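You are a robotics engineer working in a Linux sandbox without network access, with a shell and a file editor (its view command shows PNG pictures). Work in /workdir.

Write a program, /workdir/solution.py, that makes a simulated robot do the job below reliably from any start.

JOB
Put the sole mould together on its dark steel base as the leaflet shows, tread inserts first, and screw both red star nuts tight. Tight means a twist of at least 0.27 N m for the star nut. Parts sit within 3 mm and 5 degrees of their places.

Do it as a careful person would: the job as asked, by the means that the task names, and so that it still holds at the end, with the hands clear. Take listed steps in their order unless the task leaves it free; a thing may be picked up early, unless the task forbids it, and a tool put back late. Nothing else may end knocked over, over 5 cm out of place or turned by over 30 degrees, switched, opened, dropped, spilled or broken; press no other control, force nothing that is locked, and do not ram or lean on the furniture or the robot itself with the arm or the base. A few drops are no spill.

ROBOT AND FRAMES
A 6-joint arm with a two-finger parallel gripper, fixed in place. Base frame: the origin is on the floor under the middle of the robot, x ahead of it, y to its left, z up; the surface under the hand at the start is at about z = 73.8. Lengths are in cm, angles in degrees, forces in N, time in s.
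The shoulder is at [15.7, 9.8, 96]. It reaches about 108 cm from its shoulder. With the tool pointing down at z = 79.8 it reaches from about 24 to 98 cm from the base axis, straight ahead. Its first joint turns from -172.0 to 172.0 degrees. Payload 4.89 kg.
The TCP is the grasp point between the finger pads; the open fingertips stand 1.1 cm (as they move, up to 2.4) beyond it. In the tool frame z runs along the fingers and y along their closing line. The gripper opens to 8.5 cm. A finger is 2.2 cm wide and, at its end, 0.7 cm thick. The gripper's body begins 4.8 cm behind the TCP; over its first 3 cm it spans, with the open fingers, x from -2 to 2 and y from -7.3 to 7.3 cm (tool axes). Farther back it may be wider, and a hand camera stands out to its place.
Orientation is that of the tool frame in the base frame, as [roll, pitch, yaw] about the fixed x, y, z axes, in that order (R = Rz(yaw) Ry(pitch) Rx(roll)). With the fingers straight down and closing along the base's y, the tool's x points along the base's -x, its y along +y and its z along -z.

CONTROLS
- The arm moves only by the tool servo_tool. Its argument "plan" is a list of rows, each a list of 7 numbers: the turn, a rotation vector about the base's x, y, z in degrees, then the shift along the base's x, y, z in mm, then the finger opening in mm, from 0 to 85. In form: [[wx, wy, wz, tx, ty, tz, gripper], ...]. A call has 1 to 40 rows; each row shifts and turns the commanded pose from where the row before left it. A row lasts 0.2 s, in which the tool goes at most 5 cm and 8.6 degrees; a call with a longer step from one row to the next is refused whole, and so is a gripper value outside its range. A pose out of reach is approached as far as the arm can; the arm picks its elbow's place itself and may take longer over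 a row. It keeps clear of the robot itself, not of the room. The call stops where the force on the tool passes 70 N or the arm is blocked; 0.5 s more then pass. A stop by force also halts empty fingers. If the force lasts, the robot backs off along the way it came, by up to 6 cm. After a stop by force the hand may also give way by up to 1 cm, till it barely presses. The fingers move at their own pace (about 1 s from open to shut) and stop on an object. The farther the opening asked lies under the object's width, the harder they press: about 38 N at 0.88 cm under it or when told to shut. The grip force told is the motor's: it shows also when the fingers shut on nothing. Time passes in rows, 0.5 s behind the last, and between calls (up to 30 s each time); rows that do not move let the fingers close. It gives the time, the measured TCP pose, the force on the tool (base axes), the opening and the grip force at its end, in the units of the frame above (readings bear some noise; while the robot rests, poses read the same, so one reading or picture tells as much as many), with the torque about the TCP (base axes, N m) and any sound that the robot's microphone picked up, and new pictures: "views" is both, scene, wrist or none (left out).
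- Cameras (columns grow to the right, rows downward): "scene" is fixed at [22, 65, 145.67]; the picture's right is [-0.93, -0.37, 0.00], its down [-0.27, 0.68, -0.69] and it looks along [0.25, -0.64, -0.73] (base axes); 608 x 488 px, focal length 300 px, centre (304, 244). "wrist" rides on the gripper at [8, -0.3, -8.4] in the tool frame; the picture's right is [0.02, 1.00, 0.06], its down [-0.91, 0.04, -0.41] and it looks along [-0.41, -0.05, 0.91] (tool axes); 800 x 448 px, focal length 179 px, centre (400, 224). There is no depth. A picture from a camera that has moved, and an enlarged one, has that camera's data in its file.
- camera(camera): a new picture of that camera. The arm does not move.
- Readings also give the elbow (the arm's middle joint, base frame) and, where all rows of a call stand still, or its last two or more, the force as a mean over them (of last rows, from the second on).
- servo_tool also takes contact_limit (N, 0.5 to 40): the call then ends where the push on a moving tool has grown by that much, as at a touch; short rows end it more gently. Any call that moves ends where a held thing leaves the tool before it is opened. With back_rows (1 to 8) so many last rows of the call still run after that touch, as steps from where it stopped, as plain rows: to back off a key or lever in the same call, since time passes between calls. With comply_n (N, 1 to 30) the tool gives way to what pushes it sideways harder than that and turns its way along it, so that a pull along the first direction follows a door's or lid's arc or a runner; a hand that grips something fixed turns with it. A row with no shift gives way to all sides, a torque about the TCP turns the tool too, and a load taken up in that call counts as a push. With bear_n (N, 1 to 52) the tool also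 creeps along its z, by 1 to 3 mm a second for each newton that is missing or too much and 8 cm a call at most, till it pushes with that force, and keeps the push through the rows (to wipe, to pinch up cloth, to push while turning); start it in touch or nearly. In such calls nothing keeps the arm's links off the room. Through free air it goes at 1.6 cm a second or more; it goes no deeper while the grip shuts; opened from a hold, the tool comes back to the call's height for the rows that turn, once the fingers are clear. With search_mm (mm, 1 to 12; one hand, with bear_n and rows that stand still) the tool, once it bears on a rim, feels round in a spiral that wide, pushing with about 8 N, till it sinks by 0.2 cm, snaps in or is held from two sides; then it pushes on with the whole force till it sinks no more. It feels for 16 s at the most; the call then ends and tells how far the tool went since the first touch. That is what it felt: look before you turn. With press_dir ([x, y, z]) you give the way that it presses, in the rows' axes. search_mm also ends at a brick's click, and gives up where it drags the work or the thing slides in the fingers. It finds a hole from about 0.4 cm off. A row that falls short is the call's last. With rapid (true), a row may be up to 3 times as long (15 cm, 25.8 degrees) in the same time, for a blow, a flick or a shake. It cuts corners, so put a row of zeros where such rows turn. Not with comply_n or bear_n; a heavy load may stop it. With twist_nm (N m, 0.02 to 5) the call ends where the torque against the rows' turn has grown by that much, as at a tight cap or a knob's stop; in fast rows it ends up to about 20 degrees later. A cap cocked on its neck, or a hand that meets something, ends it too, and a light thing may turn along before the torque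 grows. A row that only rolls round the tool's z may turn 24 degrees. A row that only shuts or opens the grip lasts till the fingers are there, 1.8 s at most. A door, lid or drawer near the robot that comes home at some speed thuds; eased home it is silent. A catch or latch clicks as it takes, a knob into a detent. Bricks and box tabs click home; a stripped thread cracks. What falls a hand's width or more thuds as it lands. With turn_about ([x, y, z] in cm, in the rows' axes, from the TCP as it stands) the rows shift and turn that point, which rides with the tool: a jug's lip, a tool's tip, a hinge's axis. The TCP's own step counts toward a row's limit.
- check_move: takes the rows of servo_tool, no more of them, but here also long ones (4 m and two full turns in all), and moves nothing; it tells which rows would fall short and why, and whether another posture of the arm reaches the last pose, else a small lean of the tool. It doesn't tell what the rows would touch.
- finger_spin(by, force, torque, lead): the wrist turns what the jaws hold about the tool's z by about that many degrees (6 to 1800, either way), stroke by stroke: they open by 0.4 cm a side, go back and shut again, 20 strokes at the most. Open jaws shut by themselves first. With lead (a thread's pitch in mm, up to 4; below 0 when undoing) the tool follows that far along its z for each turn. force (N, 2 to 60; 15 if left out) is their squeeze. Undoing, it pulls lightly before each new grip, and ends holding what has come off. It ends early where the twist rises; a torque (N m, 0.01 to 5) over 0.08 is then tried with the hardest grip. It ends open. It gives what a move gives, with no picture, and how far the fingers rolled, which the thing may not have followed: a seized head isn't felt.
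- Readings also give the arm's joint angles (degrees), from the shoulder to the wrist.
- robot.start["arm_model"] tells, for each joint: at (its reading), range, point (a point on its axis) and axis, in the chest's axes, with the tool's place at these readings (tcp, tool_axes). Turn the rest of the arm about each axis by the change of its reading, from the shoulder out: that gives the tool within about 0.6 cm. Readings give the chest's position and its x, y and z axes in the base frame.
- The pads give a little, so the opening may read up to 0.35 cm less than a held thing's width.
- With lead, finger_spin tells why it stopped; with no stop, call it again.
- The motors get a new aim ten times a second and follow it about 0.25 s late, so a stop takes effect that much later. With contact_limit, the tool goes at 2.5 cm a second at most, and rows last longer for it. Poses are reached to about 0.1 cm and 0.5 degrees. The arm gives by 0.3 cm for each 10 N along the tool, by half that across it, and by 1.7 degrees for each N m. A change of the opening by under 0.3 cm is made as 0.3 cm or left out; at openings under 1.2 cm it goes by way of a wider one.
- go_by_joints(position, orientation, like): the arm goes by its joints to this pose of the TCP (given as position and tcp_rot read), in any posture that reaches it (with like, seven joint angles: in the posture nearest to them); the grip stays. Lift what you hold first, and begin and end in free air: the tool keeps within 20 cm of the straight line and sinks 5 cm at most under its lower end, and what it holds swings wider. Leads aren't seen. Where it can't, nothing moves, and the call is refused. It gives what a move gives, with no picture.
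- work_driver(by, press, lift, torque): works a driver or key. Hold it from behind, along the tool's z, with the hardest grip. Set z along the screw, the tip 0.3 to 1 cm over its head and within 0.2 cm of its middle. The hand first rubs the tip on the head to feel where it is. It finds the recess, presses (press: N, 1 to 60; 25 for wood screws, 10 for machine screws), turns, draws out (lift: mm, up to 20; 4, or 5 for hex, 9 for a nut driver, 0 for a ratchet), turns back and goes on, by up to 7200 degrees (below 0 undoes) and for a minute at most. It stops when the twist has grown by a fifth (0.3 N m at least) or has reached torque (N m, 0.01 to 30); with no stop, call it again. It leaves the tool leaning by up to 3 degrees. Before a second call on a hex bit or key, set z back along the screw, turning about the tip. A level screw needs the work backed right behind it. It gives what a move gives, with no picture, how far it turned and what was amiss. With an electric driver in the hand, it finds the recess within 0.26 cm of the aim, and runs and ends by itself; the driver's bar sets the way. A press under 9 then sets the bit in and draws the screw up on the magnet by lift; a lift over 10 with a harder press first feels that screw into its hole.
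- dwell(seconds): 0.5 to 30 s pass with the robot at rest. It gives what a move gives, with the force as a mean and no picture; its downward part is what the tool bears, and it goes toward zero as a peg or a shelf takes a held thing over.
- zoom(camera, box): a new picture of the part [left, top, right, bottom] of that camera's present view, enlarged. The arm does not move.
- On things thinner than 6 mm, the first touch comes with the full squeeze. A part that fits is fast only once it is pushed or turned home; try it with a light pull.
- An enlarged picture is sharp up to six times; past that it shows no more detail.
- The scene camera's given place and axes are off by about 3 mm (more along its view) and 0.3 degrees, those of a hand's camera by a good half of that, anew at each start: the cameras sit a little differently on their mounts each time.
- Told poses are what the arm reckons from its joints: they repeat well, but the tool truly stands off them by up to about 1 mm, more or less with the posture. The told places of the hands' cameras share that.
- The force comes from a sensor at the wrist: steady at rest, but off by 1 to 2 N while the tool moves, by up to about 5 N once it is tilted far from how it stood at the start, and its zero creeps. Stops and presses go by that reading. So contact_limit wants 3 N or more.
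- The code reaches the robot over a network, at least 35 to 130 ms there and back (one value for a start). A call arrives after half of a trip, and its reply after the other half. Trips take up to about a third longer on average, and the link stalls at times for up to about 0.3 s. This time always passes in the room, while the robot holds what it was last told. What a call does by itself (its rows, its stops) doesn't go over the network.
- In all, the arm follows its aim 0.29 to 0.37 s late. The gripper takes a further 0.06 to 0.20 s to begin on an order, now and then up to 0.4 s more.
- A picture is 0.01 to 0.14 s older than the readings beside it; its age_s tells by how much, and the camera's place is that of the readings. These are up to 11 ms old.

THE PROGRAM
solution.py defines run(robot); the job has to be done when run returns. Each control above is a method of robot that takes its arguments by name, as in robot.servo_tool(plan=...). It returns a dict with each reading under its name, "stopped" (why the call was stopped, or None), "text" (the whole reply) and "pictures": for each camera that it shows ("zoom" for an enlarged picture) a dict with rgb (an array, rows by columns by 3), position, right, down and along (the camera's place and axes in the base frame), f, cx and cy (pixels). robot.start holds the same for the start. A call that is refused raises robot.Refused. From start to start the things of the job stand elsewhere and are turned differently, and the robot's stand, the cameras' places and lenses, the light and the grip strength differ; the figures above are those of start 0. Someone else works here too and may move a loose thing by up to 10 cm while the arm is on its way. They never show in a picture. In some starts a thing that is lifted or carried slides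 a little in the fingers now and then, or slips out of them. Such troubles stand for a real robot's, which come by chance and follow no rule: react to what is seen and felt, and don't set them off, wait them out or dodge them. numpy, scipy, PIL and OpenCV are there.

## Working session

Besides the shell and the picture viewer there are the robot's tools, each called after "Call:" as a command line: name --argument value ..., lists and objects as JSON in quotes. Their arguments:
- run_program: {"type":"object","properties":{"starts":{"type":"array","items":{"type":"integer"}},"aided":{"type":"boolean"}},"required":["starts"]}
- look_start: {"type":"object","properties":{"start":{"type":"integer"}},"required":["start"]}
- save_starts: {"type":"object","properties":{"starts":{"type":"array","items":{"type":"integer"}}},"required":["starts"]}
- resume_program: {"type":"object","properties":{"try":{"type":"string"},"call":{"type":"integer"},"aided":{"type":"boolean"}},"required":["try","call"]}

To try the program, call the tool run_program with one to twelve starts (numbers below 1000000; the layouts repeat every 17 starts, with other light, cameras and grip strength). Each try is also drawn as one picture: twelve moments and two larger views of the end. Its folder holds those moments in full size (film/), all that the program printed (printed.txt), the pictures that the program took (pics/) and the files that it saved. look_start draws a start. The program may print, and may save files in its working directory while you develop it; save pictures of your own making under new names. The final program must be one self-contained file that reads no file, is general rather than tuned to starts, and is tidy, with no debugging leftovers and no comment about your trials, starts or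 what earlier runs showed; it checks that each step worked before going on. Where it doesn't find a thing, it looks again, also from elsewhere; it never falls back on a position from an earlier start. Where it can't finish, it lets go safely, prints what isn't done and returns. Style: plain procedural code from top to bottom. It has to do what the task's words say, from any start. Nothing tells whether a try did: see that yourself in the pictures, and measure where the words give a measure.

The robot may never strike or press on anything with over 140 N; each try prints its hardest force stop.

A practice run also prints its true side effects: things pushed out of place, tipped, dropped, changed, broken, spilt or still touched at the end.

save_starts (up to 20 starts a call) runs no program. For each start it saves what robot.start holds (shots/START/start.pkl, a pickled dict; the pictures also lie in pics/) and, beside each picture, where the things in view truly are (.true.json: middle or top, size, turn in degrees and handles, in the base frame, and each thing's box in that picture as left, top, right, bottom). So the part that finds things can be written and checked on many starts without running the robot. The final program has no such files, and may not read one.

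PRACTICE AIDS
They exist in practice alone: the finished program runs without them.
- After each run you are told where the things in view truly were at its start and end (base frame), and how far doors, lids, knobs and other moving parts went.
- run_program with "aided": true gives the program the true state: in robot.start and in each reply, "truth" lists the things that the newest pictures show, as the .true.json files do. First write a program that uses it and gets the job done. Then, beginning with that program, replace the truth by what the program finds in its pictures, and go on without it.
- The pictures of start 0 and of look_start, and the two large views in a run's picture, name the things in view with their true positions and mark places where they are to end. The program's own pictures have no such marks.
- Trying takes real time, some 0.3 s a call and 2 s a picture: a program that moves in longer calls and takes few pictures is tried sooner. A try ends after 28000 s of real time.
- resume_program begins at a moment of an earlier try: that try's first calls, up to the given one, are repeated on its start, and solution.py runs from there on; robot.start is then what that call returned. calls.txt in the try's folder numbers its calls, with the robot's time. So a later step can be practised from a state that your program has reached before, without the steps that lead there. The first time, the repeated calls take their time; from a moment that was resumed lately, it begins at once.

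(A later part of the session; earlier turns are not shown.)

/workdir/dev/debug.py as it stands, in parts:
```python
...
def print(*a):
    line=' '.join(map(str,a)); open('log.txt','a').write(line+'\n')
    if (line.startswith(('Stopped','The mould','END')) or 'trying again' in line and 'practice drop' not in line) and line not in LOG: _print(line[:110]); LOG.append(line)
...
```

```bash
cd /workdir && cat src/40_find.py src/60_look.py
```

```text
# ---------------------------------------------------------------- finding things

bench = Record(level=None, base=None, leaflet=None, things=[])
BENCH_LOW, BENCH_HIGH = np.array([200, -760]), np.array([1120, 760])
MAP_CORNER, MAP_SIZE = np.array([-200, -1000]), np.array([1500, 2000])
LARGE_KINDS = ["top plate", "rack", "orange wall", "green wall",
               "heel insert", "waist insert", "toe insert"]
SMALL_KINDS = ["star nut", "collar", "sprue bush", "size slug", "vent pin", "guide pin"]
RAISED_FLOORS = [12, 24, 36, 46]    # heights at which a part may lie on other things
FAINT = 0.3    # the least score of a match that is worth a closer look
SEEN = 0.45    # the least score of a thing that counts as seen
CLEAR = 0.7    # below this score, a part is looked at again before it is gripped
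SURE = 0.8     # below this score, a better match is still looked for


def relief(things):
    """A map of heights, 1 mm a cell, of the base, the leaflet and these things."""
    slabs = []
    for thing in [bench.base, *things]:
        for tier in thing.shape.tiers:
            points = apply(thing.pose, tier.points)
            outline = apply(thing.pose, at_height(tier.outline, tier.high))[:, :2]
            if abs(thing.pose[2, 2]) < 0.99:
                outline = cv2.convexHull(points[:, :2].astype(np.float32))[:, 0]
            slabs.append((points[:, 2].max(), outline))
    for y in range(6, 301, 6):
        strip = apply(bench.leaflet.pose, at_height(oblong(212, 26) + (0, y + 20), 0))
        slabs.append((apply(bench.leaflet.pose, [0, y, 0])[2], strip[:, :2]))
    heights = np.full(MAP_SIZE[::-1], bench.level, np.float32)
    for top, outline in sorted(slabs, key=lambda slab: slab[0]):
        cv2.fillPoly(heights, [((outline - MAP_CORNER) * 8).astype(np.int32)], float(top), shift=3)
    return heights


def ground_at(heights, points):
    cells = np.clip(points[:, :2] - MAP_CORNER + 0.5, 0, MAP_SIZE - 1).astype(int)
    return heights[cells[:, 1], cells[:, 0]]


def floor_of(thing):
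    """How high above the table the thing's lowest point is."""
    return apply(thing.pose, thing.shape.points)[:, 2].min() - bench.level


def lying(kind, rest):
    """The pose of a thing that lies at this pitch on the level 0, centred on the origin."""
    T = pose(pitch=rest) @ pose(*-SHAPES[kind].middle)
    return raised(T, -apply(T, SHAPES[kind].points)[:, 2].min())


def pattern(kind, rest):
    """The height, points and directions of the edges that a lying thing shows; and yaws to try."""
    form, T = SHAPES[kind], lying(kind, rest)
    if rest % 180:
        level = apply(T, form.middle)[2]
        outlines = [cv2.convexHull(apply(T, tier.points)[:, :2].astype(np.float32))[:, 0]
                    for tier in form.tiers]
    else:
        face = form.body.low if rest == 180 else form.body.high
        level = apply(T, [0, 0, face])[2]
        outlines = [form.body.outline] + [circle(r, x, y) for x, y, z, r, through in form.rings
                                          if through or abs(z - face) < 1.5]
        outlines = [apply(T, at_height(outline, face))[:, :2] for outline in outlines]
    weights = np.sqrt([length(np.ptp(outline, axis=0)) for outline in outlines])
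    edges = map(resample, outlines, (63 * weights / weights.sum()).astype(int))
    points, directions = map(np.vstack, zip(*edges))
    step = np.clip(90 / length(points).max(), 0.8, 10)
    yaws = np.arange(0, 360 if rest % 180 else form.period or 1, step)
    return level, points, directions, yaws


def face_points(thing):
    """Points on the upper face of the thing's body, a little way in from its rim."""
    body = thing.shape.body
    height = (body.low + body.high + thing.pose[2, 2] * (body.high - body.low)) / 2
    return apply(thing.pose, at_height(body.rim + 3 * body.along[:, ::-1] * (-1, 1), height))


def best_views(views, thing, least=0.3):
    """The one or two views that show the thing best."""
    points = face_points(thing)
    shown = [(in_view(view, points).mean(), view) for view in views]
    shown.sort(key=lambda s: length(lens(s[1])[:3, 3] - points[0]) / (s[0] + 0.01))
    return [view for share, view in shown if share >= least][:2]


def has_colour(thing, views):
    points = face_points(thing)
    rgb = np.vstack([sample(view.rgb, project(view, points))[in_view(view, points)]
                     for view in views])
    weights = np.where(rgb.max(2) > GLARE, 0.15, 1)
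    return np.average(coloured(rgb, thing.shape.colour), weights=weights) > 0.4


def neighbours(thing):
    """The other things that might hide some of this one."""
    near = []
    for other in [bench.base, *bench.things]:
        gap = length(centre(other) - centre(thing))
        itself = other.kind == thing.kind and gap <= 12
        if other.score >= SEEN and gap < other.shape.radius + thing.shape.radius + 20:
            near += [] if itself else [other]
    return near


def stands_plainly(thing):
    """Whether the thing stands flat on the table, or a guide pin in its rack."""
    floor = 4 if thing.kind == "guide pin" else 0
    return abs(floor_of(thing) - floor) < 2.5 and abs(wrap(tilt_of(thing.pose), 180)) < 2


def is_buried(thing):
    """Whether the thing would lie inside the table or, if it is small, inside a large thing."""
    at_seat = any(length((seat[:3, 3] - centre(thing))[:2]) < 8 for seat in seats_of(thing.kind))
    if thing.kind in LARGE_KINDS or at_seat or thing.kind == "guide pin" and stands_plainly(thing):
        return floor_of(thing) < -4
    points = thing.shape.body.points if tilt_of(thing.pose) < 45 else thing.shape.points
    covered = hidden(apply(thing.pose, points) + UP, centre(thing) + 5000 * UP,
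                     [bench.base, *things_of(*LARGE_KINDS)])
    return floor_of(thing) < -4 or covered.mean() > 0.15


def shows_other_face(thing, views):
    """Whether close views show the thing's blank face instead of its marked one, or the reverse."""
    if not thing.shape.mark or abs(thing.pose[2, 2]) < 0.7:
        return False
    x, y, half = thing.shape.mark
    upright, steps = thing.pose[2, 2] > 0, np.arange(-half, half, 0.25)
    points = apply(thing.pose, corners([x + steps, y + steps, [upright * thing.shape.body.high]]))
    contrasts = []
    for view in views:
        if view.f > 2.3 * length(lens(view)[:3, 3] - points[0]) and in_view(view, points).all():
            pixels = project(view, points).reshape(len(steps), -1)
            patch = sample(view.rgb, pixels).astype(np.float32)
            detail = cv2.GaussianBlur(patch, (0, 0), 1) - cv2.GaussianBlur(patch, (0, 0), 4)
            contrasts.append(detail.std() / view.grain)
    return bool(contrasts) and (max(contrasts) > 2) != upright


def refit(thing, views):
    """The loose thing, fitted anew to the views. One that is not yet known must have its colour."""
    if not views or thing.score < CLEAR and not has_colour(thing, views):
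        return changed(thing, score=0.0)
    level = abs(wrap(tilt_of(thing.pose), 180)) < 2
    best = fit(thing, views, RESTING if level else LOOSE, neighbours(thing))
    if level and best.score < SURE and not stands_plainly(thing):
        tilted = fit(thing, views, LOOSE, neighbours(thing))
        best = tilted if tilted.score > best.score + 0.07 else best
    best.score -= 0.35 * shows_other_face(best, views)
    return best


def guesses_by_edges(kind, scan, floors):
    """Where the edges of a thing that rests at one of these heights show: (share found, pose)."""
    form = SHAPES[kind]
    ground = relief([t for t in things_of(*LARGE_KINDS)
                     if t.shape.radius > 0.8 * form.radius and t.kind != kind])
    known = [t for t in things_of(*SMALL_KINDS) if t.score >= 0.85 and t.kind != kind]
    guesses = []
    for rest in form.rests:
        level, points, directions, yaws = pattern(kind, rest)
        places = []
        for floor in floors:
            plan = make_plan(scan.views, bench.level + floor + level, scan.low, scan.high)
            for x, y, yaw, share in match(plan, points, directions, yaws, form.colour):
                guess = make_thing(kind, pose(x, y, bench.level + floor, yaw) @ lying(kind, rest))
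                under = np.percentile(ground_at(ground, face_points(guess)), 75 if floor else 25)
                taken = any(length(centre(t)[:2] - (x, y)) < t.shape.radius for t in known)
                if abs(under - bench.level - floor) < 5.5 and not (taken and kind in SMALL_KINDS):
                    places.append((share, guess.pose))
        guesses += sorted(places, key=lambda place: -place[0])[:2 + 4 * form.count + len(floors)]
    return guesses


def roughly_fitted(kind, scan, poses):
    """Things of this kind, fitted from poses that may be well off; the best first."""
    things = [make_thing(kind, T) for T in poses]
    span = min(6, SHAPES[kind].radius / 4 + 1)
    things = [fit(t, scan.views, (9, 9, 15, 15, 15, 9), neighbours(t), span) for t in things]
    return sorted((t for t in things if not is_buried(t)), key=lambda t: -t.score)


def guesses_aslant(kind, scan, hints):
    """Poses in which a thing may lean on others.

    They come from a coarse search of tilted planes; a small part is then also
    turned every way about the best matches and about the things given as hints.
    """
    form, half = SHAPES[kind], (scan.high - scan.low) / 2
    patterns = [(lying(kind, rest), *pattern(kind, rest)) for rest in form.rests]
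    guesses = []
    for pitch, roll in np.vstack([(0, 0), circle(16, n=6), circle(33, n=10)]):
        frame = pose(*scan.low + half, bench.level + 40, 0, pitch, roll)
        views = [changed(view, told=inverse(frame) @ view.told) for view in scan.views]
        reach = 30 + 1.2 * np.hypot(pitch, roll)
        for z in np.arange(-reach, reach + 7, 15):
            plan = make_plan(views, z, -half, half)
            for rested, level, points, directions, yaws in patterns:
                yaws = yaws[::2] if len(yaws) > 60 else yaws
                for x, y, yaw, share in match(plan, points, directions, yaws, form.colour, 0.4)[:3]:
                    guesses.append((share, frame @ pose(x, y, z - level, yaw) @ rested))
    guesses.sort(key=lambda guess: -guess[0])
    poses = [T for _, T in guesses if -25 < floor_of(make_thing(kind, T)) < 75]
    things = roughly_fitted(kind, scan, poses[:80])
    if kind in SMALL_KINDS:
        attitudes = product(range(0, 360, 40), range(30, 180, 30), range(0, form.period or 1, 30))
        poses = [pose(*centre(t), yaw, pitch) @ pose(*-form.middle, twist)
                 for yaw, pitch, twist in attitudes for t in things[:1] + hints]
        things = things[:4] + roughly_fitted(kind, scan, poses)
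    return [t.pose for t in things[:10]]


def guesses_by_blue(scan):
    """The ways in which a vent pin could lie at each small blue patch."""
    size = tuple((scan.high - scan.low).astype(int).tolist())
    ground = cv2.dilate(relief(things_of(*LARGE_KINDS, "star nut", "collar")), np.ones((11, 11)))
    spots = []
    for view, margin in product(scan.views, (0.1, 0.02, 0.2)):
        blue = coloured(cv2.GaussianBlur(view.rgb, (0, 0), 1.5), "blue", margin) * view.free
        blue = (top_view(view, blue, bench.level + 14, scan.low, size) > 127).astype(np.uint8)
        for area, (x, y) in zip(*cv2.connectedComponentsWithStats(blue)[2:]):
            if 50 < area[4] < 500 and cv2.getRectSubPix(blue, (70, 70), (x, y)).sum() < 800:
                spot = np.r_[scan.low + (x, y), bench.level + 14]
                spots.append((spot, lens(view)[:3, 3] - spot))
    spots.sort(key=lambda s: length(s[1]))
    attitudes = [(0, 0), (180, 0)] + [(90, yaw) for yaw in range(0, 360, 30)]
    in_hole = [(0, 0)] + [(30, yaw) for yaw in range(0, 360, 40)]
    guesses = []
    for i, (spot, ray) in enumerate(spots):
        if all(length(spot - other) > 12 for other, _ in spots[:i]):
            top = ground_at(ground, spot[None])[0] - bench.level
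            ways = [(0, *a) for a in attitudes]
            if top > 5:
                ways += [(top, *a) for a in attitudes] + [(top - 8, *a) for a in in_hole]
            for floor, rest, yaw in ways:
                T = pose(0, 0, bench.level + floor, yaw) @ lying("vent pin", rest)
                rise = centre(make_thing("vent pin", T))[2] - spot[2]
                guesses.append((1, pose(*(spot + ray * rise / ray[2])[:2]) @ T))
    return guesses


def doubt(thing, guess, views):
    """What speaks against a thing that was fitted from a guess, as a loss of score."""
    behind_leaflet = apply(pose(roll=60) @ inverse(bench.leaflet.pose), centre(thing))[1] > 190
    loss = 0.05 * max(0, abs(floor_of(thing) - floor_of(guess)) - 1.5)
    if tilt_of(guess.pose) > 1:
        loss += 0.08
    if behind_leaflet or is_buried(thing):
        loss += 0.3
    if thing.kind in SMALL_KINDS and floor_of(guess) > 5 and len(best_views(views, thing, 0.9)) < 2:
        loss += 0.25    # in a single view, a hole may pass for a round part
    return loss


def candidates(kind, scan, floors, expected=()):
    """What looks like this kind of thing, lying at one of these heights; the best first."""
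    if kind == "vent pin":
        guesses = guesses_by_blue(scan)
    else:
        guesses = guesses_by_edges(kind, scan, floors)
    if kind == "guide pin":
        for rack, x in product(things_of("rack"), RACK_SLOTS):
            guesses.append((0.95, rack.pose @ pose(x, 0, 4)))
    found = []
    for share, T in guesses + [(1, T) for T in expected]:
        guess = make_thing(kind, T)
        thing = refit(guess, best_views(scan.views, guess))
        thing.score -= 0.7 * (1 - share) + doubt(thing, guess, scan.views)
        if thing.score >= FAINT:
            found.append(thing)
    return sorted(found, key=lambda thing: -thing.score)


def seats_of(kind):
    return [bench.base.pose @ pose(*place) for place in SEATS.get(kind, ())]


def things_of(*kinds):
    return [thing for thing in bench.things if thing.kind in kinds and thing.score >= SEEN]


def is_at(thing, T):
    near = length(centre(thing) - centre(put(thing, T))) < 2.2
    least = SURE if thing.kind == "size slug" else SEEN    # its hole alone looks much like the slug
    return thing.score >= least and near and distance_to(thing, T) < 2.2 + thing.shape.radius / 20


def update(thing, seen):
    """Give a thing the pose and the score of a match.

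    On its side the slug looks the same either way round, so it keeps its direction.
    """
    T = seen.pose
    if thing.kind == "size slug" and abs(T[2, 2]) < 0.7 and T[:, 2] @ thing.pose[:, 2] < 0:
        T = T @ pose(z=thing.shape.body.high, pitch=180)
    thing.pose = T if seen.score >= SEEN else thing.pose
    thing.score = seen.score


def adopt(new):
    """Enter a thing that was found, unless better matches have taken its place or its kind."""
    rivals = [t for t in things_of(*LARGE_KINDS, *SMALL_KINDS)
              if t.shape.radius < 3.2 * new.shape.radius
              and length((centre(new) - centre(t))[:2]) < min(25, new.shape.radius + 5)]
    kin = [t for t in things_of(new.kind) if not any(t is rival for rival in rivals)]
    if len(kin) == new.shape.count:
        rivals.append(min(kin, key=lambda t: t.score + t.placed))
    if new.score < SEEN or any(t.placed or t.score > new.score - 0.03 for t in rivals):
        return
    for rival in rivals:
        rival.score = 0.0
    lost = [t for t in bench.things if t.kind == new.kind and t.score < SEEN]
    if lost:
        update(min(lost, key=lambda t: length(centre(t) - centre(new))), new)
    else:
        bench.things.append(new)


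def review(scan):
    """Check the known things against a new scan, and search it for the doubtful ones."""
    for thing in bench.things:
        best = best_views(scan.views, thing, 0.8)
        if best and not thing.placed and thing.score >= SEEN:
            update(thing, refit(thing, best))
    for floors, kinds in product(([0], RAISED_FLOORS), (LARGE_KINDS, SMALL_KINDS)):
        found = []
        for kind in kinds:
            if sum(t.placed or t.score >= SURE for t in things_of(kind)) < SHAPES[kind].count:
                lost = [t.pose for t in bench.things if t.kind == kind and t.score < SEEN]
                found += candidates(kind, scan, floors, lost)
        for new in sorted(found, key=lambda thing: -thing.score):
            adopt(new)


def find_leaflet(views):
    """The leaflet: its lower edge behind the base is found first, then its sides."""
    low = bench.base.pose[:2, 3] + (110, -122)
    plan = make_plan(views, bench.level + 5, low, low + (150, 244))
    line = np.c_[np.linspace(-120, 120, 63), np.zeros(63)]
    edges = match(plan, line, np.tile((1, 0), (63, 1)), np.arange(-110, -70, 0.3))[:40]
    edges = [e for i, e in enumerate(edges) if all(abs(e[0] - other[0]) > 5 for other in edges[:i])]
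    guesses = [make_thing("leaflet", pose(x, y, bench.level + 5, yaw, roll=60) @ pose(along))
               for x, y, yaw, _ in edges for along in range(-140, 141, 8)]
    fits = [fit(guess, views, (9, 9, 0.01, 0.01, 0.01, 5), span=7) for guess in guesses]
    return max((t for t in fits if t.score >= FAINT), key=lambda t: t.score, default=None)


def mask_leaflet(view):
    board = apply(bench.leaflet.pose, at_height(resample(oblong(213, 145) + (0, 158), 400)[0], 0))
    board = board[apply(inverse(lens(view)), board)[:, 2] > 10]
    if len(board) > 2:
        cv2.fillConvexPoly(view.free, cv2.convexHull(project(view, board).astype(np.int32)), 0)
    return view


# ---------------------------------------------------------------- looking around

STATIONS = [(48, 430), (42, 770), (15, 770), (-15, 770), (-42, 770), (-48, 430), (0, 410)]


def travel(goal):
    if not move(*route(goal), step=32 if arm.held else 48, rest=3):
        raise Trouble("the arm was stopped on its way: " + arm.reply["stopped"])


def look_at(point, radius):
    """A scan of what lies within this radius of a point: a view, and the patch's corners."""
    view = mask_leaflet(look(point + at_height(circle(radius), 0)))
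    return Record(views=[view], low=point[:2] - radius, high=point[:2] + radius)


def find_base():
    """Find the base, and calibrate the camera on it from all sides."""
    _, points, directions, yaws = pattern("base", 0)
    for x, y in ((620, 0), (620, -180), (620, 180), (480, 0), (740, 0)):
        move(tool(x, y, 1070), rest=3)
        middle = np.array([x, y, 762])
        views = [look(middle + at_height(oblong(150, 300), 0))]
        guesses = []
        for z in range(748, 777, 7):
            plan = make_plan(views, z, middle[:2] - (220, 380), middle[:2] + (220, 380))
            guesses += [(share, pose(u, v, z, yaw))
                        for u, v, yaw, share in match(plan, points, directions, yaws)[:1]]
        share, T = max(guesses, key=lambda guess: guess[0], default=(0, None))
        if share > 0.85:
            break
    else:
        raise Trouble("the base was not found")
    base = fit(make_thing("base", T), views, (5, 5, 10, 0.01, 0.01, 5))
    for yaw, lean in ((120, 0), (40, 0), (0, -20), (0, 20), (-60, 0), (-150, 0)):
        x, y, z = base.pose[:3, 3]
        move(tool(x, y, z + 150, first_joint(tool(x, y, z)) + yaw + 12, lean) @ pose(-25), rest=3)
        views.append(look(apply(base.pose, base.shape.points)))
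    for span in (4, 1.5):
        base = fit(base, views, (9, 9, 10, 0.01, 0.01, 5), span=span, calibrate=True)
    if base.score < 0.5:
        raise Trouble("the camera could not be calibrated on the base")
    bench.base, bench.level = base, base.pose[2, 3] - BASE_HEIGHT
    print('base', base.score, base.pose[:3, 3], heading(base.pose[:, 0]), eye.error[:3, 3], turn_between(np.eye(4), eye.error))  #DBG


def survey(shift=0):
    """A scan of the whole table from the stations (bearing, radius); shift moves these a little."""
    views = []
    for bearing, radius in np.add(STATIONS, (7 * shift, 35 * abs(shift))):
        radial = pose(*SHOULDER[:2], bench.level, bearing) @ pose(radius)
        station = within_reach(radial @ tool(0, 0, 335, 0, -4))
        if bench.leaflet:
            travel(station)
        else:
            move(raised(arm.aim, station[2, 3] - arm.aim[2, 3]), station, step=48, rest=3)
        for ahead in (-90, 140):
            patch = circle(1, n=4) * (125, 290) + (ahead, 0)
            views.append(look(apply(radial, at_height(patch, 0))))
    bench.leaflet = bench.leaflet or find_leaflet(views[4:8])
    if not bench.leaflet and not shift:
        return survey(1)
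    if not bench.leaflet:
        raise Trouble("the leaflet, which the arm must keep clear of, was not found")
    dump_scan(Record(views=[mask_leaflet(view) for view in views], low=BENCH_LOW, high=BENCH_HIGH))  #DBG
    return Record(views=[mask_leaflet(view) for view in views], low=BENCH_LOW, high=BENCH_HIGH)


def look_from_two_sides(point, radius, height, turn=0):
    """A scan of a patch round a point, in two views from this height."""
    scans = []
    bearing = heading(point - SHOULDER)
    for side in (-1, 1):
        spot = pose(*point, bearing) @ pose(50, yaw=turn) @ pose(0, side * 0.45 * height, height)
        station = within_reach(tool(*spot[:3, 3], bearing))
        points = np.vstack([apply(station, finger_points(85)), arm_points(station)])
        station = within_reach(raised(station, max(0, 25 - headroom(obstacles().wide, points))))
        travel(station)
        if arm.grip < 85:
            set_grip(85)
        scans.append(look_at(point, radius))
    scans[0].views += scans[1].views
    dump_scan(scans[0])  #DBG
    return scans[0]


def sightings(part, scan, floors, aslant=True):
    """What might be this part in a scan, also in or just above one of its seats; the best first."""
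    kind = part.kind
    twins = [t for t in things_of(kind) if t is not part and (t.placed or t.score >= CLEAR)]
    heights = range(0, HANDLING[kind].depth + 4, 4)
    poses = [raised(seat, height) for seat, height in product(seats_of(kind), heights)]
    if kind == "size slug":    # it also fits into its hole sideways
        poses += [poses[0] @ pose(yaw=yaw) @ lying(kind, 90) for yaw in range(0, 180, 20)]
        poses += [poses[0] @ lying(kind, 180)]
    for again in (aslant, False):
        found = [thing for thing in candidates(kind, scan, floors, poses + [part.pose])
                 if all(length((centre(thing) - centre(t))[:2]) > 10 for t in twins)]
        if not again or found and found[0].score >= SURE:
            break
        poses += guesses_aslant(kind, scan, found[:1])
    return found


def examine(part):
    """Look closely at how a part lies."""
    radius, turn = part.shape.radius, 35 * len(part.failed_grips[1:])
    scan = look_from_two_sides(centre(part), radius + 30, 100 + radius, turn)
    found = sightings(part, scan, {0, max(0, round(floor_of(part)))})
    print('  examine', [(round(float(f.score)*100), round(tilt_of(f.pose)), round(float(floor_of(f)), 1)) for f in found[:3]]); shot('examine', scan.views, found[:1])  #DBG
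    update(part, found[0] if found else make_thing(part.kind, part.pose))


def recover(part):
    """Search ever more widely for a lost part, and check each find from close by."""
    spot = np.r_[centre(part)[:2], bench.level]
    checked, best = [], put(part, part.pose)
    for search in range(5):
        if search < 2:
            radius = part.shape.radius + 115 + 90 * search
            scan = look_from_two_sides(spot, radius, height=230 + 50 * search, turn=60 * search)
        else:
            scan = survey((1, -1, 0)[search - 2])
        review(scan)
        for guess in sightings(part, scan, [0] + RAISED_FLOORS, search < 2 and part.score < SURE):
            if len(checked) < 3 * (search + 1) and all(distance_to(guess, T) > 10 for T in checked):
                checked.append(guess.pose)
                part.pose = guess.pose
                examine(part)
                if part.score >= CLEAR:
                    return
                best = max(best, put(part, part.pose), key=lambda t: t.score)
    part.pose, part.score = best.pose, best.score
    if part.score < SEEN:
        raise Trouble(f"a {part.kind} was not found")


def locate(kind, seat):
    """The loose part of this kind that is nearest to its seat; lost ones are looked for first."""
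    if all(t.placed for t in bench.things if t.kind == kind):
        bench.things.append(make_thing(kind, seat))
    loose = sorted((t for t in bench.things if t.kind == kind and not t.placed),
                   key=lambda t: length(centre(t) - seat[:3, 3]))
    for part in loose:
        unusual = part is loose[0] and (kind == "vent pin" or not stands_plainly(part))
        if part.score >= SEEN and (part.score < CLEAR or unusual):
            examine(part)
        if part.score < CLEAR:
            recover(part)
    return min(loose, key=lambda t: length(centre(t) - seat[:3, 3]))
```

```bash
cd /workdir && cat src/50_plan.py
```

```text
# ---------------------------------------------------------------- planning

def handling(depth, floor, drop, face, places=((0, 0, 90, 0),), hover=0):
    """How a part is handled.

    It slides by depth into its seat, where the fingers have room down to floor (in its
    own z), and is let go between hover and drop above it. It is gripped within the heights
    face, at one of the places (x, y, heading of the closing line, cost).
    """
    return Record(depth=depth, floor=floor, drop=drop, face=face, places=places, hover=hover)


HANDLING = {
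    "heel insert": handling(8, 0, 2, (0, 9), [(-48, 0, 90, 0), (-54, 0, 0, 3)]),
    "waist insert": handling(8, 0, 2, (0, 9), [(4, 15.5, 0, 0), (4, -15.5, 0, 0), (-3, 0, 90, 3)]),
    "toe insert": handling(8, 0, 2, (0, 9), [(48, 0, 90, 0), (58, 0, 0, 3)]),
    "size slug": handling(9, 9, 5, (0, 13)),
    "guide pin": handling(18, 18, 5, (30, 48)),
    "orange wall": handling(32, 9, 6, (0, 14),
                            [(-15, 40, 90, 0), (-45, 40, 90, 5), (40, 40, 90, 5)]),
    "green wall": handling(32, 9, 6, (0, 14),
                           [(-4, -40, 90, 0), (-45, -40, 90, 5), (27, -40, 90, 3)]),
    "top plate": handling(26, 8, 1, (8, 24), [(0, 0, 90, 0), (0, 0, 0, 3)]),
    "vent pin": handling(8, 8, 4.5, (8, 19), hover=1.5),
    "sprue bush": handling(21, 21, 10, (21, 32), hover=1.5),
    "collar": handling(18, 0, 5, (0, 9), hover=2.5),
    "star nut": handling(9, 0, 1, (9, 21), [(0, 0, 0, 0), (0, 0, 90, 4)]),
}
FLAT_KINDS = ("heel insert", "waist insert", "toe insert",
              "orange wall", "green wall", "top plate", "collar")
LEANS = (0, -10, 10, -20, 20, -30, 30, -37, 37, -45, 45, -53, 53)
TIP_GRID = corners([range(-16, 17, 2), [0], range(-14, 13)])


def box_points(boxes, step):
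    points = []
    for box in boxes:
        grid = corners([np.linspace(a, b, int((b - a) / step) + 2) for a, b in box])
        points.append(grid[((grid == grid.min(0)) | (grid == grid.max(0))).any(1)])
    return np.vstack(points)


HAND = box_points([((-20, 20), (-73, 73), (-78, -48)), ((-40, 40), (-45, 45), (-150, -68)),
                   ((30, 112), (-32, 32), (-122, -70)), ((-72, -38), (-35, 35), (-130, -73)),
                   ((-45, 45), (-45, 45), (-290, -130))], 20)
KNUCKLE = box_points([[(-45, 45)] * 3], 25)


@lru_cache
def finger_points(width):
    boxes = finger_boxes(width)
    return np.vstack([box_points(boxes[::4], 4), box_points(boxes, 9)])


def arm_points(T):
    """Points on the hand, without its fingers, and on the wrist."""
    return np.vstack([apply(T, HAND)] + [KNUCKLE + p for p in np.linspace(*forearm_end(T), 3)])


def obstacles(*without):
    """The relief without some things, widened by a tight, a safe and a wide margin."""
    heights = relief([t for t in bench.things if not any(t is w for w in without)])
    discs = [cv2.getStructuringElement(cv2.MORPH_ELLIPSE, (n, n)) for n in (3, 9, 25)]
    tight, safe, wide = (cv2.dilate(heights, disc) for disc in discs)
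    return Record(tight=tight, safe=safe, wide=wide)


def free_space(room):
    """A map of how far each place on the table is from the nearest obstacle."""
    return cv2.distanceTransform((room.tight < bench.level + 1).astype(np.uint8), cv2.DIST_L2, 5)


def headroom(heights, points):
    return (points[:, 2] - ground_at(heights, points)).min()


def stance(T, width, room):
    """The cost of gripping or letting go at a tool pose, and how far each finger may open."""
    twist = abs(wrap(heading(T[:, 1]) - 90 - first_joint(T)))
    lean = 180 - tilt_of(T)
    if (lean < 55 and twist < 160 - lean and reachable(T) and reachable(raised(T, 30))
            and headroom(room.wide, arm_points(T)) > 3):
        for gap, heights, cost in ((6, room.safe, 0), (3, room.safe, 1), (3, room.tight, 3),
                                   (1.6, room.tight, 6)):
            openings = round(width), min(85, round(width + 2 * gap))
            if all(headroom(heights, apply(T, finger_points(w))) > 0 for w in openings):
                return cost + twist / 120 + lean / 10, gap
    return np.inf, 0


def pad_place(frame, turned, face, bottom, ending, most):
    """Where the fingertips best stand to grip the stretch face on the z axis of a frame.

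    They stay above the height bottom. ending is the frame's pose once the part is put down,
    over a floor at 0. Gives the cost, the tips' middle, and the fall at the end (up to most).
    """
    line = apply(frame, np.arange(face[0] + 0.5, face[1])[:, None] * UP)
    tips = line.mean(0) + apply(turned, TIP_GRID)
    on_pad = (line - tips[:, None]) @ turned[:3, :3]
    covered = ((abs(on_pad[..., 0]) < 11) & (on_pad[..., 2] < 0)).sum(1)
    ends = tips[:, None] + np.outer((-11, 11), turned[:3, 0])
    drop = np.maximum(0, 1 - apply(ending @ inverse(frame), ends)[..., 2].min(1))
    cost = 30 / (covered + 0.1) + 0.3 * drop + 0.05 * length(tips - line.mean(0))
    cost[(covered < 4) | (drop > most) | (ends[..., 2].min(1) < bottom + 1.1)] = np.inf
    return cost.min(), tips[cost.argmin()], drop[cost.argmin()]


def grip_place(frame, points, face, cost):
    """A place where the fingers close on points along a frame's y, within the heights face."""
    across = apply(inverse(frame), points)[:, 1]
    return Record(frame=frame @ pose(y=(across.min() + across.max()) / 2),
                  width=np.ptp(across), face=face, cost=cost)


def grip_places(form, how):
    """The places at which a part can be gripped."""
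    tier = next(t for t in form.tiers if t.low <= np.mean(how.face) <= t.high)
    places = []
    for x, y, line, cost in how.places:
        frame = pose(x, y, 0, line - 90)
        at_pads = abs(apply(inverse(frame), tier.points)[:, 0]) <= 11
        places.append(grip_place(frame, tier.points[at_pads], how.face, cost))
    if form.period <= 60:
        for turn in np.arange(-67.5, 68, 22.5):    # from end to end, or cornerwise
            frame = pose(0, 0, form.points[:, 2].max() / 2, 90, roll=-90) @ pose(yaw=turn)
            end, cost = (2, 8) if turn else (max(4, round(form.tiers[-1].outline.max())), 6)
            places.append(grip_place(frame, form.points, (-end, end), cost))
    return places


def grips(part, ending, how, room):
    """The ways to grip a part that is to be put down at the pose ending; the cheapest first."""
    form = part.shape
    ways = []
    for yaw, place in product(range(0, 360, form.period or 15), grip_places(form, how)):
        start, width = part.pose @ pose(yaw=yaw), place.width
        frame, end_frame = start @ place.frame, ending @ place.frame
        slope = np.degrees(np.arcsin(np.clip(frame[2, 1], -1, 1)))
        if abs(slope) > (40 if form.period else 8) or abs(end_frame[2, 1]) > 0.14:
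            continue
        beside = ground_at(room.tight, apply(frame, np.outer((-1, 1), (0, width / 2 + 5, 0))))
        bottom = max(bench.level + floor_of(part), beside.max() - width * abs(frame[2, 1]))
        for side, lean in product((-1, 1), LEANS):
            roll = side * slope if abs(slope) > 3 else 0
            turned = pose(yaw=heading(frame[:, 1]) - 90 * side, roll=roll) @ tool(0, 0, 0, 0, lean)
            if tilt_of(ending @ inverse(start) @ turned) < 125:
                continue
            pad_cost, tip, drop = pad_place(frame, turned, place.face, bottom, end_frame, how.drop)
            repeats = sum(np.sum(turned[:3, :3] * T[:3, :3]) > 2.5 for T in part.failed_grips[1:])
            cost = place.cost + pad_cost + (abs(lean) + abs(slope)) / 10 + 2 * repeats
            most = 9 if lean else 9 + 0.35 * np.ptp(place.face) * abs(frame[:, 2] @ turned[:, 0])
            centred = form.period or lean and not place.frame[2, 1]
            slides = (0,) if centred else (0, -7, 7, -most, most)
            for slide, lift in product(slides, (0, 2) if pad_cost < 5 else (0,)):
                T = pose(*tip + lift * UP) @ turned @ pose(slide, 0, -fingertip(width))
                ways.append(Record(cost=cost + lift + abs(slide), pick=T, start=start,
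                                   hold=inverse(T) @ start, width=width,
                                   drop=max(0, drop - lift * (tilt_of(start) < 45))))
    return sorted((way for way in ways if way.cost < np.inf), key=lambda way: way.cost)


def plan_move(part, target, *without):
    """The cheapest way to take the part to one of the target's poses, or None."""
    if part.kind == "size slug" and target.how.depth and tilt_of(part.pose) > 45:
        return None    # it is first stood on the table, to see that its number is on top
    room = obstacles(part, *without)
    ending = raised(target.poses[0], -target.floor)
    best = Record(cost=np.inf)
    endings = {}
    for way in grips(part, ending, target.how, room):
        if way.cost >= best.cost:
            break
        if target.screwed and tilt_of(way.hold) < 177:
            continue
        pick_cost, way.gap = stance(way.pick, way.width, room)
        way.cost += pick_cost
        if way.cost < best.cost:
            key = tuple(way.hold.round(1).flat)
            if key not in endings:
                tools = [raised(goal @ inverse(way.hold), way.drop) for goal in target.poses]
                endings[key] = min((*stance(T, way.width, room), i) for i, T in enumerate(tools))
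            end_cost, way.end_gap, i = endings[key]
            way.cost, way.goal, way.target = way.cost + end_cost, target.poses[i], target
            best = min(best, way, key=lambda w: w.cost)
    return best if best.cost < np.inf else None


def seat_target(kind, seat):
    period, how = SHAPES[kind].period, HANDLING[kind]
    return Record(poses=[seat @ pose(yaw=yaw) for yaw in range(0, 360, period or 15)],
                  floor=seat[2, 3] + how.floor, how=how, screwed=kind == "star nut")


def table_target(part, poses):
    how = Record(**{**vars(HANDLING[part.kind]), "depth": 0, "drop": 3, "hover": 0})
    return Record(poses=poses, floor=bench.level, how=how, screwed=False)


def free_spots(part):
    """Three free places on the table near the base, as poses that face away from the arm."""
    grid = corners([range(-400, 401, 20), range(-200, 61, 20), [-BASE_HEIGHT]])
    spots = apply(bench.base.pose, grid)
    merits = (np.minimum(ground_at(free_space(obstacles(part)), spots), part.shape.radius + 95)
              - 0.15 * abs(length((spots - SHOULDER)[:, :2]) - 560)
              - 0.08 * length(spots - centre(part))
              + 0.15 * np.minimum(spots[:, 0] - 480, 0))
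    for _ in range(3):
        spot = spots[np.argmax(merits)]
        merits[length(spots - spot) < 70] = -np.inf
        yield pose(*spot, first_joint(tool(*spot)))


def stages(part, seat, spot):
    """The seat, then the ways to lie at a spot from which it is one move away, then two..."""
    unused = [[spot @ pose(yaw=yaw) @ lying(part.kind, rest) for yaw in range(0, 360, 30)]
              for rest in part.shape.rests]
    if seat is None:
        yield from (table_target(part, poses) for poses in unused)
        return
    targets = [seat_target(part.kind, seat)]
    for target in targets:
        yield target
        for poses in unused:
            useful = [T for T in poses if plan_move(put(part, T), target, part)]
            if useful:
                targets.append(table_target(part, useful))
                poses.clear()


def plan_drag(part):
    """Where the shut fingers can press on a flat part, and the shift that frees it; or None."""
    room = obstacles(part)
    space, points = free_space(room), apply(part.pose, part.shape.points)
    top = np.r_[centre(part)[:2], points[:, 2].max()]
    tools = [tool(*top, yaw, lean) @ pose(11 * np.sign(lean), 0, -fingertip(0))
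             for lean, yaw in product(LEANS, range(0, 360, 8))]
    costs = np.array([stance(T, 0, room)[0] for T in tools])
    tools = [tools[i] for i in np.argsort(costs)[:30] if costs[i] < np.inf]
    shifts = []
    for shift in np.vstack([at_height(circle(r), 0) for r in (35, 70, 110)]):
        gaps = [ground_at(space, points + share * shift).min() for share in np.linspace(0, 1, 12)]
        if min(gaps[1:]) > min(gaps[0] - 0.5, 8) and min(gaps[3:]) > 0:
            merit = min(gaps[-1], 50) - 0.3 * length(centre(part) + shift - centre(bench.base))
            shifts.append((merit, shift))
    for (_, shift), T in product(sorted(shifts, key=lambda s: -s[0]), tools):
        if all(stance(pose(*share * shift) @ T, 0, room)[0] < np.inf for share in (1, 0.7, 0.4)):
            return T, shift
    return None


def lies_over(upper, lower):
    """Whether some of one thing is straight above the other."""
    overlap = any(hidden(apply(a.pose, a.shape.points), centre(a) + far * UP, [b]).any()
                  for a, b, far in ((upper, lower, -5000), (lower, upper, 5000)))
    return overlap and centre(upper)[2] > centre(lower)[2]


def first_plan(part, seat, *without):
    """The first move on the part's shortest way to its seat (None: aside), if there is one."""
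    for spot in free_spots(part):
        for target in stages(part, seat, spot):
            way = plan_move(part, target, *without)
            if way:
                return way
    return None


def route(goal):
    """Poses that lead from the present one to the goal, over and round the obstacles."""
    room = obstacles(arm.held)
    fingers = np.vstack([finger_points(round(w)) for w in (opening(), arm.grip)])
    if arm.held:
        fingers = np.vstack([fingers, apply(arm.hold, arm.held.shape.points)])
    routes = []
    for back in (0, 60, 120, 200):
        front = bench.leaflet.pose[0, 3] - back
        stops = [pose(min(0, front - T[0, 3])) @ T for T in (arm.aim, goal) if back]
        stops = [arm.aim, *stops, goal]
        height = bench.level
        for A, B in zip(stops, stops[1:]):
            for T in between(A, B, 15):
                low = apply(T, fingers)
                spare = min(headroom(room.wide, low) - 12, headroom(room.wide, arm_points(T)) - 5,
                            low[:, 2].min() - bench.level - 42)
                height = max(height, T[2, 3] - spare)
        stops = [within_reach(raised(T, max(0, height - T[2, 3]))) for T in stops]
        routes.append((height + 0.3 * back, stops + [goal]))
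    return min(routes, key=lambda r: r[0])[1]
```

```bash
cd /workdir && cat src/70_act.py src/80_run.py; cat build.py; tail -c 100 src/20_arm.py | od -c | tail -3
```

```text
# ---------------------------------------------------------------- handling parts

PITCH = 1.5      # of the studs' thread
TORQUE = 0.42    # N m; a star nut is tight from 0.27 on
DRAGS = 3        # how often a part is slid along before an awkward grip is accepted


def approach(part, goal, width):
    """Go over a tool pose on the part, and take a last look: gives the corrected pose."""
    travel(within_reach(raised(goal, 60)))
    set_grip(max(width, 50))
    before = put(part, part.pose)
    scan = look_at(centre(part), part.shape.radius + 35)
    review(scan)
    shift = centre(part) - centre(before)
    print('  close look', round(part.score, 2), shift, turn_between(before.pose, part.pose)); shot('pick', scan.views, [part])  #DBG
    if part.score < min(0.65, before.score - 0.15) or distance_to(part, before.pose) > 4:
        raise Trouble("it is no longer where it was")
    goal = (part.pose @ inverse(before.pose) if part.shape.period else pose(*shift)) @ goal
    set_grip(width)
    settle(raised(goal, 22), 0.6)
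    return goal


def grip(part, way):
    """Close the fingers on the part in the planned way."""
    width = min(85, way.width + 2 * way.gap)
    part.failed_grips.append(way.pick)    # until the part has been put down
    goal = approach(part, way.pick, width)
    if not move(raised(arm.aim, -22), step=4, contact_limit=6) and arm.at[2, 3] > goal[2, 3] + 2:
        part.score = 0.0
        raise Trouble("the fingers met something on the way down")
    print('  at pick', (inverse(goal) @ arm.at)[:3, 3], turn_between(goal, arm.at), arm.reply['contact_force'])  #DBG
    set_grip(way.width - 10)
    print('  gripped', round(opening(), 1), 'of', round(way.width, 1), arm.reply['grip_force'], arm.reply['contact_force'])  #DBG
    if not holding() or opening() > way.width + 6:
        part.score = 0.0
        set_grip(width)
        raise Trouble("the fingers did not close on it")
    arm.held, arm.hold = part, pose(*(inverse(arm.at) @ goal)[:3, 3] * (1, 0, 1)) @ way.hold


def let_go(gap=3):
    arm.held.pose, arm.held = arm.at @ arm.hold, None
    set_grip(opening() + 2 * gap + 1)
    move(raised(arm.aim, 10), within_reach(raised(arm.aim, 50)), step=20, rest=3)


def check_hold():
    """See how the held part sits between the fingers."""
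    if not holding():
        raise Trouble("it slipped out of the fingers")
    part = put(arm.held, arm.at @ arm.hold)
    points = apply(part.pose, part.shape.points)
    view = look(points + 8 * unit(points - centre(part)))
    stray = (3, 0.5, 2, 0.5, 10, 3 if part.shape.period else 0.5)
    best = fit(part, [view], stray, frame=arm.at)
    if best.score < 0.75:
        tips = arm.at @ pose(z=fingertip(opening()) - 4)
        for x, z, pitch in product((-4, 0, 4), (-3, 0, 3, 6), (-30, -15, -6, 0, 6, 15, 30)):
            guess = put(part, tips @ pose(x, 0, z, 0, pitch) @ inverse(tips) @ part.pose)
            guess = fit(guess, [view], stray, frame=arm.at)
            guess.score -= 0.1
            best = max(best, guess, key=lambda thing: thing.score)
    print('  hold', round(best.score, 2), (centre(best) - centre(part)) @ arm.at[:3, :3], turn_between(part.pose, best.pose) @ arm.at[:3, :3], round(opening(), 1)); shot('hold', [view], [best])  #DBG
    if best.score < 0.3:
        raise Trouble("it is not seen between the fingers")
    arm.hold = inverse(arm.at) @ best.pose


def tool_for(goal):
    """The tool pose that puts the held part at the goal."""
    if not arm.held.shape.period:
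        goal = goal @ pose(yaw=turn_between(goal, arm.at @ arm.hold) @ goal[:3, 2])
    return goal @ inverse(arm.hold)


def lower_to(height):
    """Lower the tool gently to this height. False if the held part sticks before that."""
    move(raised(arm.aim, height - 0.5 - arm.at[2, 3]), step=2, contact_limit=7)
    print('  down', arm.at[:2, 3], round(arm.at[2, 3] - height, 1), arm.reply['contact_force'], arm.reply['ft_torque'], str(arm.reply['stopped'])[:40], arm.reply['time'])  #DBG
    if not holding():
        raise Trouble("it slipped out of the fingers")
    return arm.at[2, 3] < height + 1


def twist_in(height):
    """Turn a round part that sticks to and fro, until the tool gets down to this height."""
    axis, room = arm.aim @ arm.hold, obstacles(arm.held)
    for yaw in (25, -25, 45, -45):
        turned = axis @ pose(yaw=yaw) @ inverse(arm.hold)
        if stance(raised(turned, height - turned[2, 3]), opening(), room)[0] < np.inf:
            print('  twist', yaw)  #DBG
            move(raised(turned, arm.aim[2, 3] - turned[2, 3]), contact_limit=15)
            if lower_to(height):
                return True
    return False


def insert(way):
    """Lower the held part into its seat, or onto the table."""
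    target, depth = way.target, way.target.how.depth
    for attempt in range(4):
        check_hold()
        goal = tool_for(way.goal)
        tips = apply(goal, finger_points(round(way.width)))[:, 2].min()
        drop = max(way.drop, target.how.hover, target.floor + 1 - tips)
        askew = tilt_of(arm.hold) < 177 or abs(arm.hold[0, 3]) > 1.8
        if drop > target.how.drop + 2 or tilt_of(goal) < 120 or target.screwed and askew:
            raise Trouble("it has shifted too far in the fingers")
        rim, end = goal[2, 3] + depth, goal[2, 3] + drop
        if not depth:
            settle(raised(goal, drop + 7), 1)
            lower_to(end - 1)
            return
        settle(raised(goal, max(depth, drop) + 2.5), 0.3)
        print('  over', goal[:2, 3], (arm.at - goal)[:3, 3], turn_between(goal, arm.at), 'drop', round(drop, 1), arm.reply['contact_force'], arm.reply['time'])  #DBG
        if lower_to(end):
            return
        if arm.at[2, 3] > rim - 0.7 or target.screwed or attempt:
            bear(10, search_mm=2)
            print('  search', (arm.at - goal)[:3, 3], arm.reply['contact_force'], arm.reply['ft_torque'], arm.reply['time'], extra())  #DBG
            if target.screwed or lower_to(end):
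                return
        if not arm.held.shape.period and arm.at[2, 3] < rim and twist_in(end):
            return
        if arm.at[2, 3] < rim - depth / 2:
            return    # far enough in to drop home once it is let go
        move(raised(arm.aim, rim + 10 - arm.at[2, 3]), step=6, rest=3)
    raise Trouble("it does not go into its seat")


def set_down(way):
    """After a mishap, put what is still held back where it was taken, and open the fingers."""
    print('  set down', holding(), opening(), arm.at[:3, 3], arm.reply['time'], CALLS[0])  #DBG
    arm.held.score = 0.0
    if holding():
        miss = centre(put(arm.held, way.start)) - centre(put(arm.held, way.pick @ arm.hold))
        with suppress(Trouble):
            travel(raised(way.pick, 35))
            settle(pose(*miss[:2], 35) @ way.pick, 0.4)
    if holding():
        move(raised(arm.aim, bench.level - arm.aim[2, 3]), step=3, contact_limit=6)
    let_go()


def spin(angle, **options):
    """Screw the nut under the hand down by this angle. False if it stiffened before that."""
    while angle > 30:
        reply = note(arm.robot.finger_spin(by=min(angle, 1800), lead=PITCH, **options))
        print('  spin', arm.at[2, 3] - arm.aim[2, 3], reply['time'], opening(), reply['ft_torque'], extra())  #DBG
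        arm.aim, arm.grip = arm.at.copy(), opening()
        if reply["stopped"]:
            return False
        angle -= max(30, reply["fingers rolled"])
    return True


def check_place(part, goal):
    """See whether the part that was just let go lies at the goal; else look closer."""
    views = look_at(centre(put(part, goal)), part.shape.radius + 15).views
    yaws = range(0, 60, 10) if part.kind == "star nut" else [0]
    guesses = [put(part, goal @ pose(yaw=yaw)) for yaw in yaws]
    fits = [fit(guess, views, (3, 3, 0.01, 0.01, 0.01, 5), neighbours(guess)) for guess in guesses]
    seen = max(fits, key=lambda thing: thing.score)
    print('  after', round(seen.score, 2), centre(seen) - centre(guesses[0]), turn_between(goal, seen.pose)); shot('after', views, [seen])  #DBG
    part.pose, part.score = seen.pose, seen.score
    if not is_at(part, goal):
        examine(part)


def carry(part, way):
    """Take the part to its target; a star nut is run down to a little short of its seat."""
    print(part.kind, 't', arm.reply['time'], 'calls', CALLS[0], 'at', centre(part), 'tilt', round(tilt_of(part.pose)), 'cost', round(way.cost, 1), 'pick', coordinates(way.pick), 'gaps', way.gap, way.end_gap, 'put', coordinates(way.goal @ inverse(way.hold)), 'depth', way.target.how.depth)  #DBG
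    depth = way.target.how.depth
    grip(part, way)
    try:
        x, y, z = centre(part) - centre(put(part, way.goal))
        part_way_in = part.shape.period <= 60 and np.hypot(x, y) < 1.5 and 0 < z < depth - 1
        end = arm.at[2, 3] - z + max(1, way.drop)
        if not (part_way_in and (way.target.screwed or twist_in(end))):
            if not move(raised(arm.aim, 30), step=5, contact_limit=25):
                raise Trouble("it could not be lifted")
            print('  lifted', round(opening(), 1), arm.reply['contact_force'], arm.reply['ft_torque'])  #DBG
            arm_drop(part, route(raised(way.goal @ inverse(arm.hold), way.target.how.depth + 15)))  #DBG
            travel(raised(way.goal @ inverse(arm.hold), depth + 15))
            insert(way)
    except Trouble:
        set_down(way)
        raise
    if way.target.screwed:
        spin(360 * (depth - 2) / PITCH)
    let_go(min(3, way.end_gap))
    part.failed_grips.clear()
    check_place(part, way.goal)


def drag(part, press, shift):
    """Slide a flat part along the table under the shut fingers."""
    print('drag', part.kind, 't', arm.reply['time'], 'calls', CALLS[0], centre(part), coordinates(press), shift)  #DBG
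    press = approach(part, press, 0)
    part.drags, part.score = part.drags + 1, 0.0
    touched = not move(raised(arm.aim, -30), step=4, contact_limit=5)
    print('  touched', touched, (arm.at - press)[:3, 3], arm.reply['contact_force'])  #DBG
    if touched and arm.at[2, 3] < press[2, 3] + 3:
        bear(13, shift, contact_limit=30)
        part.drags += DRAGS * bool(arm.reply["stopped"])
        print('  dragged', (arm.at - press)[:3, 3], arm.reply['contact_force'], arm.reply['stopped'])  #DBG
        part.pose = pose(*shift) @ part.pose
    move(within_reach(raised(arm.aim, 40)), rest=3)


def move_on(part, seat, tries=3):
    """Make one move that brings the part nearer to its seat (None: aside), or clears its way."""
    near = [t for t in neighbours(part) if t.kind in HANDLING and not t.placed]
    in_the_way = [t for t in near if lies_over(t, part)]
    if not in_the_way:
        way = first_plan(part, seat)
        flat = part.kind in FLAT_KINDS and tilt_of(part.pose) < 3 and floor_of(part) < 3
        awkward = not way or way.gap < 3 or part.shape.period and tilt_of(way.pick) < 168
        if flat and awkward and (part.drags < DRAGS or not way):
            slide = plan_drag(part)
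            if slide:
                return drag(part, *slide)
        if way:
            return carry(part, way)
        in_the_way = [t for t in near if first_plan(part, None, t)] + near
    if not in_the_way or not tries:
        part.score = SEEN
        raise Trouble("there is no room to grip it")
    examine(in_the_way[0])
    if in_the_way[0].score >= SEEN:
        move_on(in_the_way[0], None, tries - 1)


def install(kind, seat):
    """Get a part of this kind into its seat."""
    for _ in range(12):
        part = locate(kind, seat)
        if is_at(part, seat):
            part.placed = True
            part.pose = part.pose if kind == "star nut" else seat
            return
        try:
            move_on(part, seat)
        except Trouble as trouble:
            print(f"{kind}: {trouble}; trying again")
    raise Trouble(f"the {kind} could not be put in its seat")


def inspect(parts):
    """See whether these placed parts are still in their seats; any that is not is loose again."""
    scan = look_from_two_sides(bench.base.pose[:3, 3], 135, 150)
    for part in parts:
        seat = part.pose
        seen = fit(part, scan.views, (2, 2, 3, 0.1, 0.1, 2), neighbours(part))
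        print('  inspect', part.kind, round(seen.score, 2), centre(seen) - centre(part))  #DBG
        if not is_at(seen, seat):
            examine(part)
            part.placed = is_at(part, seat)
    shot('inspect', scan.views, parts)  #DBG
    return all(part.placed for part in parts)


def placed_at(kind, seat):
    return [t for t in things_of(kind) if t.placed and distance_to(t, seat) < 20]


def assemble(*kinds):
    """Install these kinds of parts in turn, and see that they have all stayed in their seats."""
    steps = [(kind, seat) for kind in kinds for seat in seats_of(kind)]
    for _ in range(3):
        for kind, seat in steps:
            if not placed_at(kind, seat):
                checkpoint()  #DBG
                install(kind, seat)
        if inspect([part for kind, seat in steps for part in placed_at(kind, seat)]):
            return
    raise Trouble("a part does not stay in its seat")


def tighten(seat):
    """Screw the star nut on this seat tight."""
    nut = placed_at("star nut", seat)[0]
    turn = wrap(heading(nut.pose[:, 0]) - heading(seat[:3, 3]), 60) + heading(seat[:3, 3])
    over = tool(*seat[:2, 3], seat[2, 3] + 9 + fingertip(36), turn)
    travel(raised(over, 25))
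    set_grip(50)
    settle(raised(over, 16), 0.3)
    if not move(raised(arm.aim, -16), step=4, contact_limit=8):
        raise Trouble("the fingers met something on the way down to a star nut")
    arm.held, arm.hold = nut, inverse(arm.at) @ nut.pose
    tight = not spin(3000, torque=TORQUE) and "torque asked" in arm.reply["stopped"]
    let_go()
    check_place(nut, seat)
    nut.placed = is_at(nut, seat)
    return tight and nut.placed


def tighten_both():
    """Tighten the nuts in turn, until each has also held the torque after the other."""
    results = []
    checkpoint()  #DBG
    for seat in seats_of("star nut") * 4:
        if not placed_at("star nut", seat):
            install("star nut", seat)
        results.append(False)
        with suppress(Trouble):
            results[-1] = tighten(seat)
        if results[-3:] == [True] * 3:
            return
    raise Trouble("the star nuts do not come tight")


# ---------------------------------------------------------------- the job

TREAD = ("waist insert", "heel insert", "toe insert", "size slug")
LID = ("top plate", "vent pin", "sprue bush")


def prepare(robot):
    """Calibrate the camera, and find what is on the table."""
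    picture = robot.start["pictures"]["wrist"]
    eye.mount, eye.error = inverse(arm.at) @ camera_pose(picture), np.eye(4)
    eye.f, eye.size = picture["f"], np.array(picture["rgb"].shape[1::-1])
    find_base()
    review(survey())
    dump_world()  #DBG


def withdraw():
    """Set down what may still be held, and take the hand clear of the work."""
    if arm.held:
        move(raised(arm.aim, bench.level - arm.aim[2, 3]), step=3, contact_limit=6)
        let_go()
    move(within_reach(raised(arm.aim, max(0, 950 - arm.aim[2, 3]))), rest=3)


def run(robot):
    arm.robot = robot
    note(robot.start)
    arm.aim, arm.grip, arm.held = arm.at.copy(), 85.0, None
    bench.base, bench.leaflet, bench.things = None, None, []
    undone = ["tightening the nuts"]
    resume(robot)  #DBG
    try:
        prepare(robot)
        assemble(*TREAD, "guide pin")
        assemble(*TREAD, "guide pin", "orange wall", "green wall")
        assemble(*LID, "collar")
        assemble(*LID, "star nut")
        tighten_both()
        undone = []
        assemble(*LID, "star nut")
        print("The mould is assembled and both star nuts are tight.")
    except (Trouble, robot.Refused) as trouble:
        parts = [kind for kind in SEATS
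                 if sum(t.placed for t in things_of(kind)) < SHAPES[kind].count]
        print(f"Stopped: {trouble}. Not done: {', '.join(parts + undone)}.")
    with suppress(robot.Refused):
        withdraw()
    finish()  #DBG

"""build.py            debug build;  build.py final  clean build;  build.py RUN STEP  resume build"""
import sys,glob,pickle,base64
s=''.join(open(f).read() for f in sorted(glob.glob('/workdir/src/*.py')))
if sys.argv[1:]==['final']: s=''.join(l for l in s.splitlines(True) if '#DBG' not in l)
else:
    s+=open('/workdir/dev/debug.py').read()
    import os
    if os.environ.get('DROPS'): s+='DROPS=dict(%s)\n'%os.environ['DROPS']
    if len(sys.argv)>2:
        b=open(glob.glob(f'/workdir/runs/{sys.argv[1]}/state{sys.argv[2]}.pkl')[0],'rb').read(); s+='STATE=%r\n'%base64.b64encode(b); print('call',pickle.loads(b)['calls'])
open('/workdir/solution.py','w').write(s); compile(s,'solution.py','exec')
0000120       x   ,       y   ,       z       i   n       b   o   x   e
0000140   s   ]  \n  \n
0000144
```

```bash
cd /workdir && sed -i '1i\\' src/30_eye.py && head -3 src/30_eye.py && python build.py final && (python -m pyflakes solution.py || true) 2>&1 | head; (python -m pycodestyle --max-line-length=100 solution.py || true) 2>&1 | head; python - <<'E'
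import ast,re
s=open('/workdir/solution.py').read()
t=ast.parse(s)
names=[n.name for n in t.body if isinstance(n,(ast.FunctionDef,ast.ClassDef))]
for n in t.body:
    if isinstance(n,ast.Assign):
        for x in n.targets:
            names+= [y.id for y in ast.walk(x) if isinstance(y,ast.Name)]
for n in names:
    if len(re.findall(r'\b'+n+r'\b',s))<2: print('unused',n)
print([n.name for n in t.body if isinstance(n,ast.FunctionDef) and not ast.get_docstring(n)])
import builtins,symtable
g=set(names)|set(dir(builtins))|{'suppress','lru_cache','product','Record','cv2','np','ndimage','Rotation'}
def walk(tab):
    for sy in tab.get_symbols():
        if sy.is_global() and sy.get_name() not in g: print('undefined',tab.get_name(),sy.get_name())
    for c in tab.get_children(): walk(c)
walk(symtable.symtable(s,'s','exec'))
E
```

```text
# ---------------------------------------------------------------- seeing

python3.13: No module named pyflakes
python3.13: No module named pycodestyle
['pose', 'inverse', 'apply', 'raised', 'turn_between', 'length', 'unit', 'wrap', 'heading', 'tilt_of', 'at_height', 'circle', 'changed', 'centre', 'note', 'first_joint', 'reachable', 'set_grip', 'opening', 'holding', 'camera_pose', 'project', 'sample', 'in_view', 'ground_at', 'has_colour', 'seats_of', 'things_of', 'is_at', 'mask_leaflet', 'box_points', 'finger_points', 'headroom', 'seat_target', 'table_target', 'travel', 'let_go', 'placed_at', 'run']
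undefined top a
undefined top b
undefined top x
undefined top r
undefined top p
undefined top y
```

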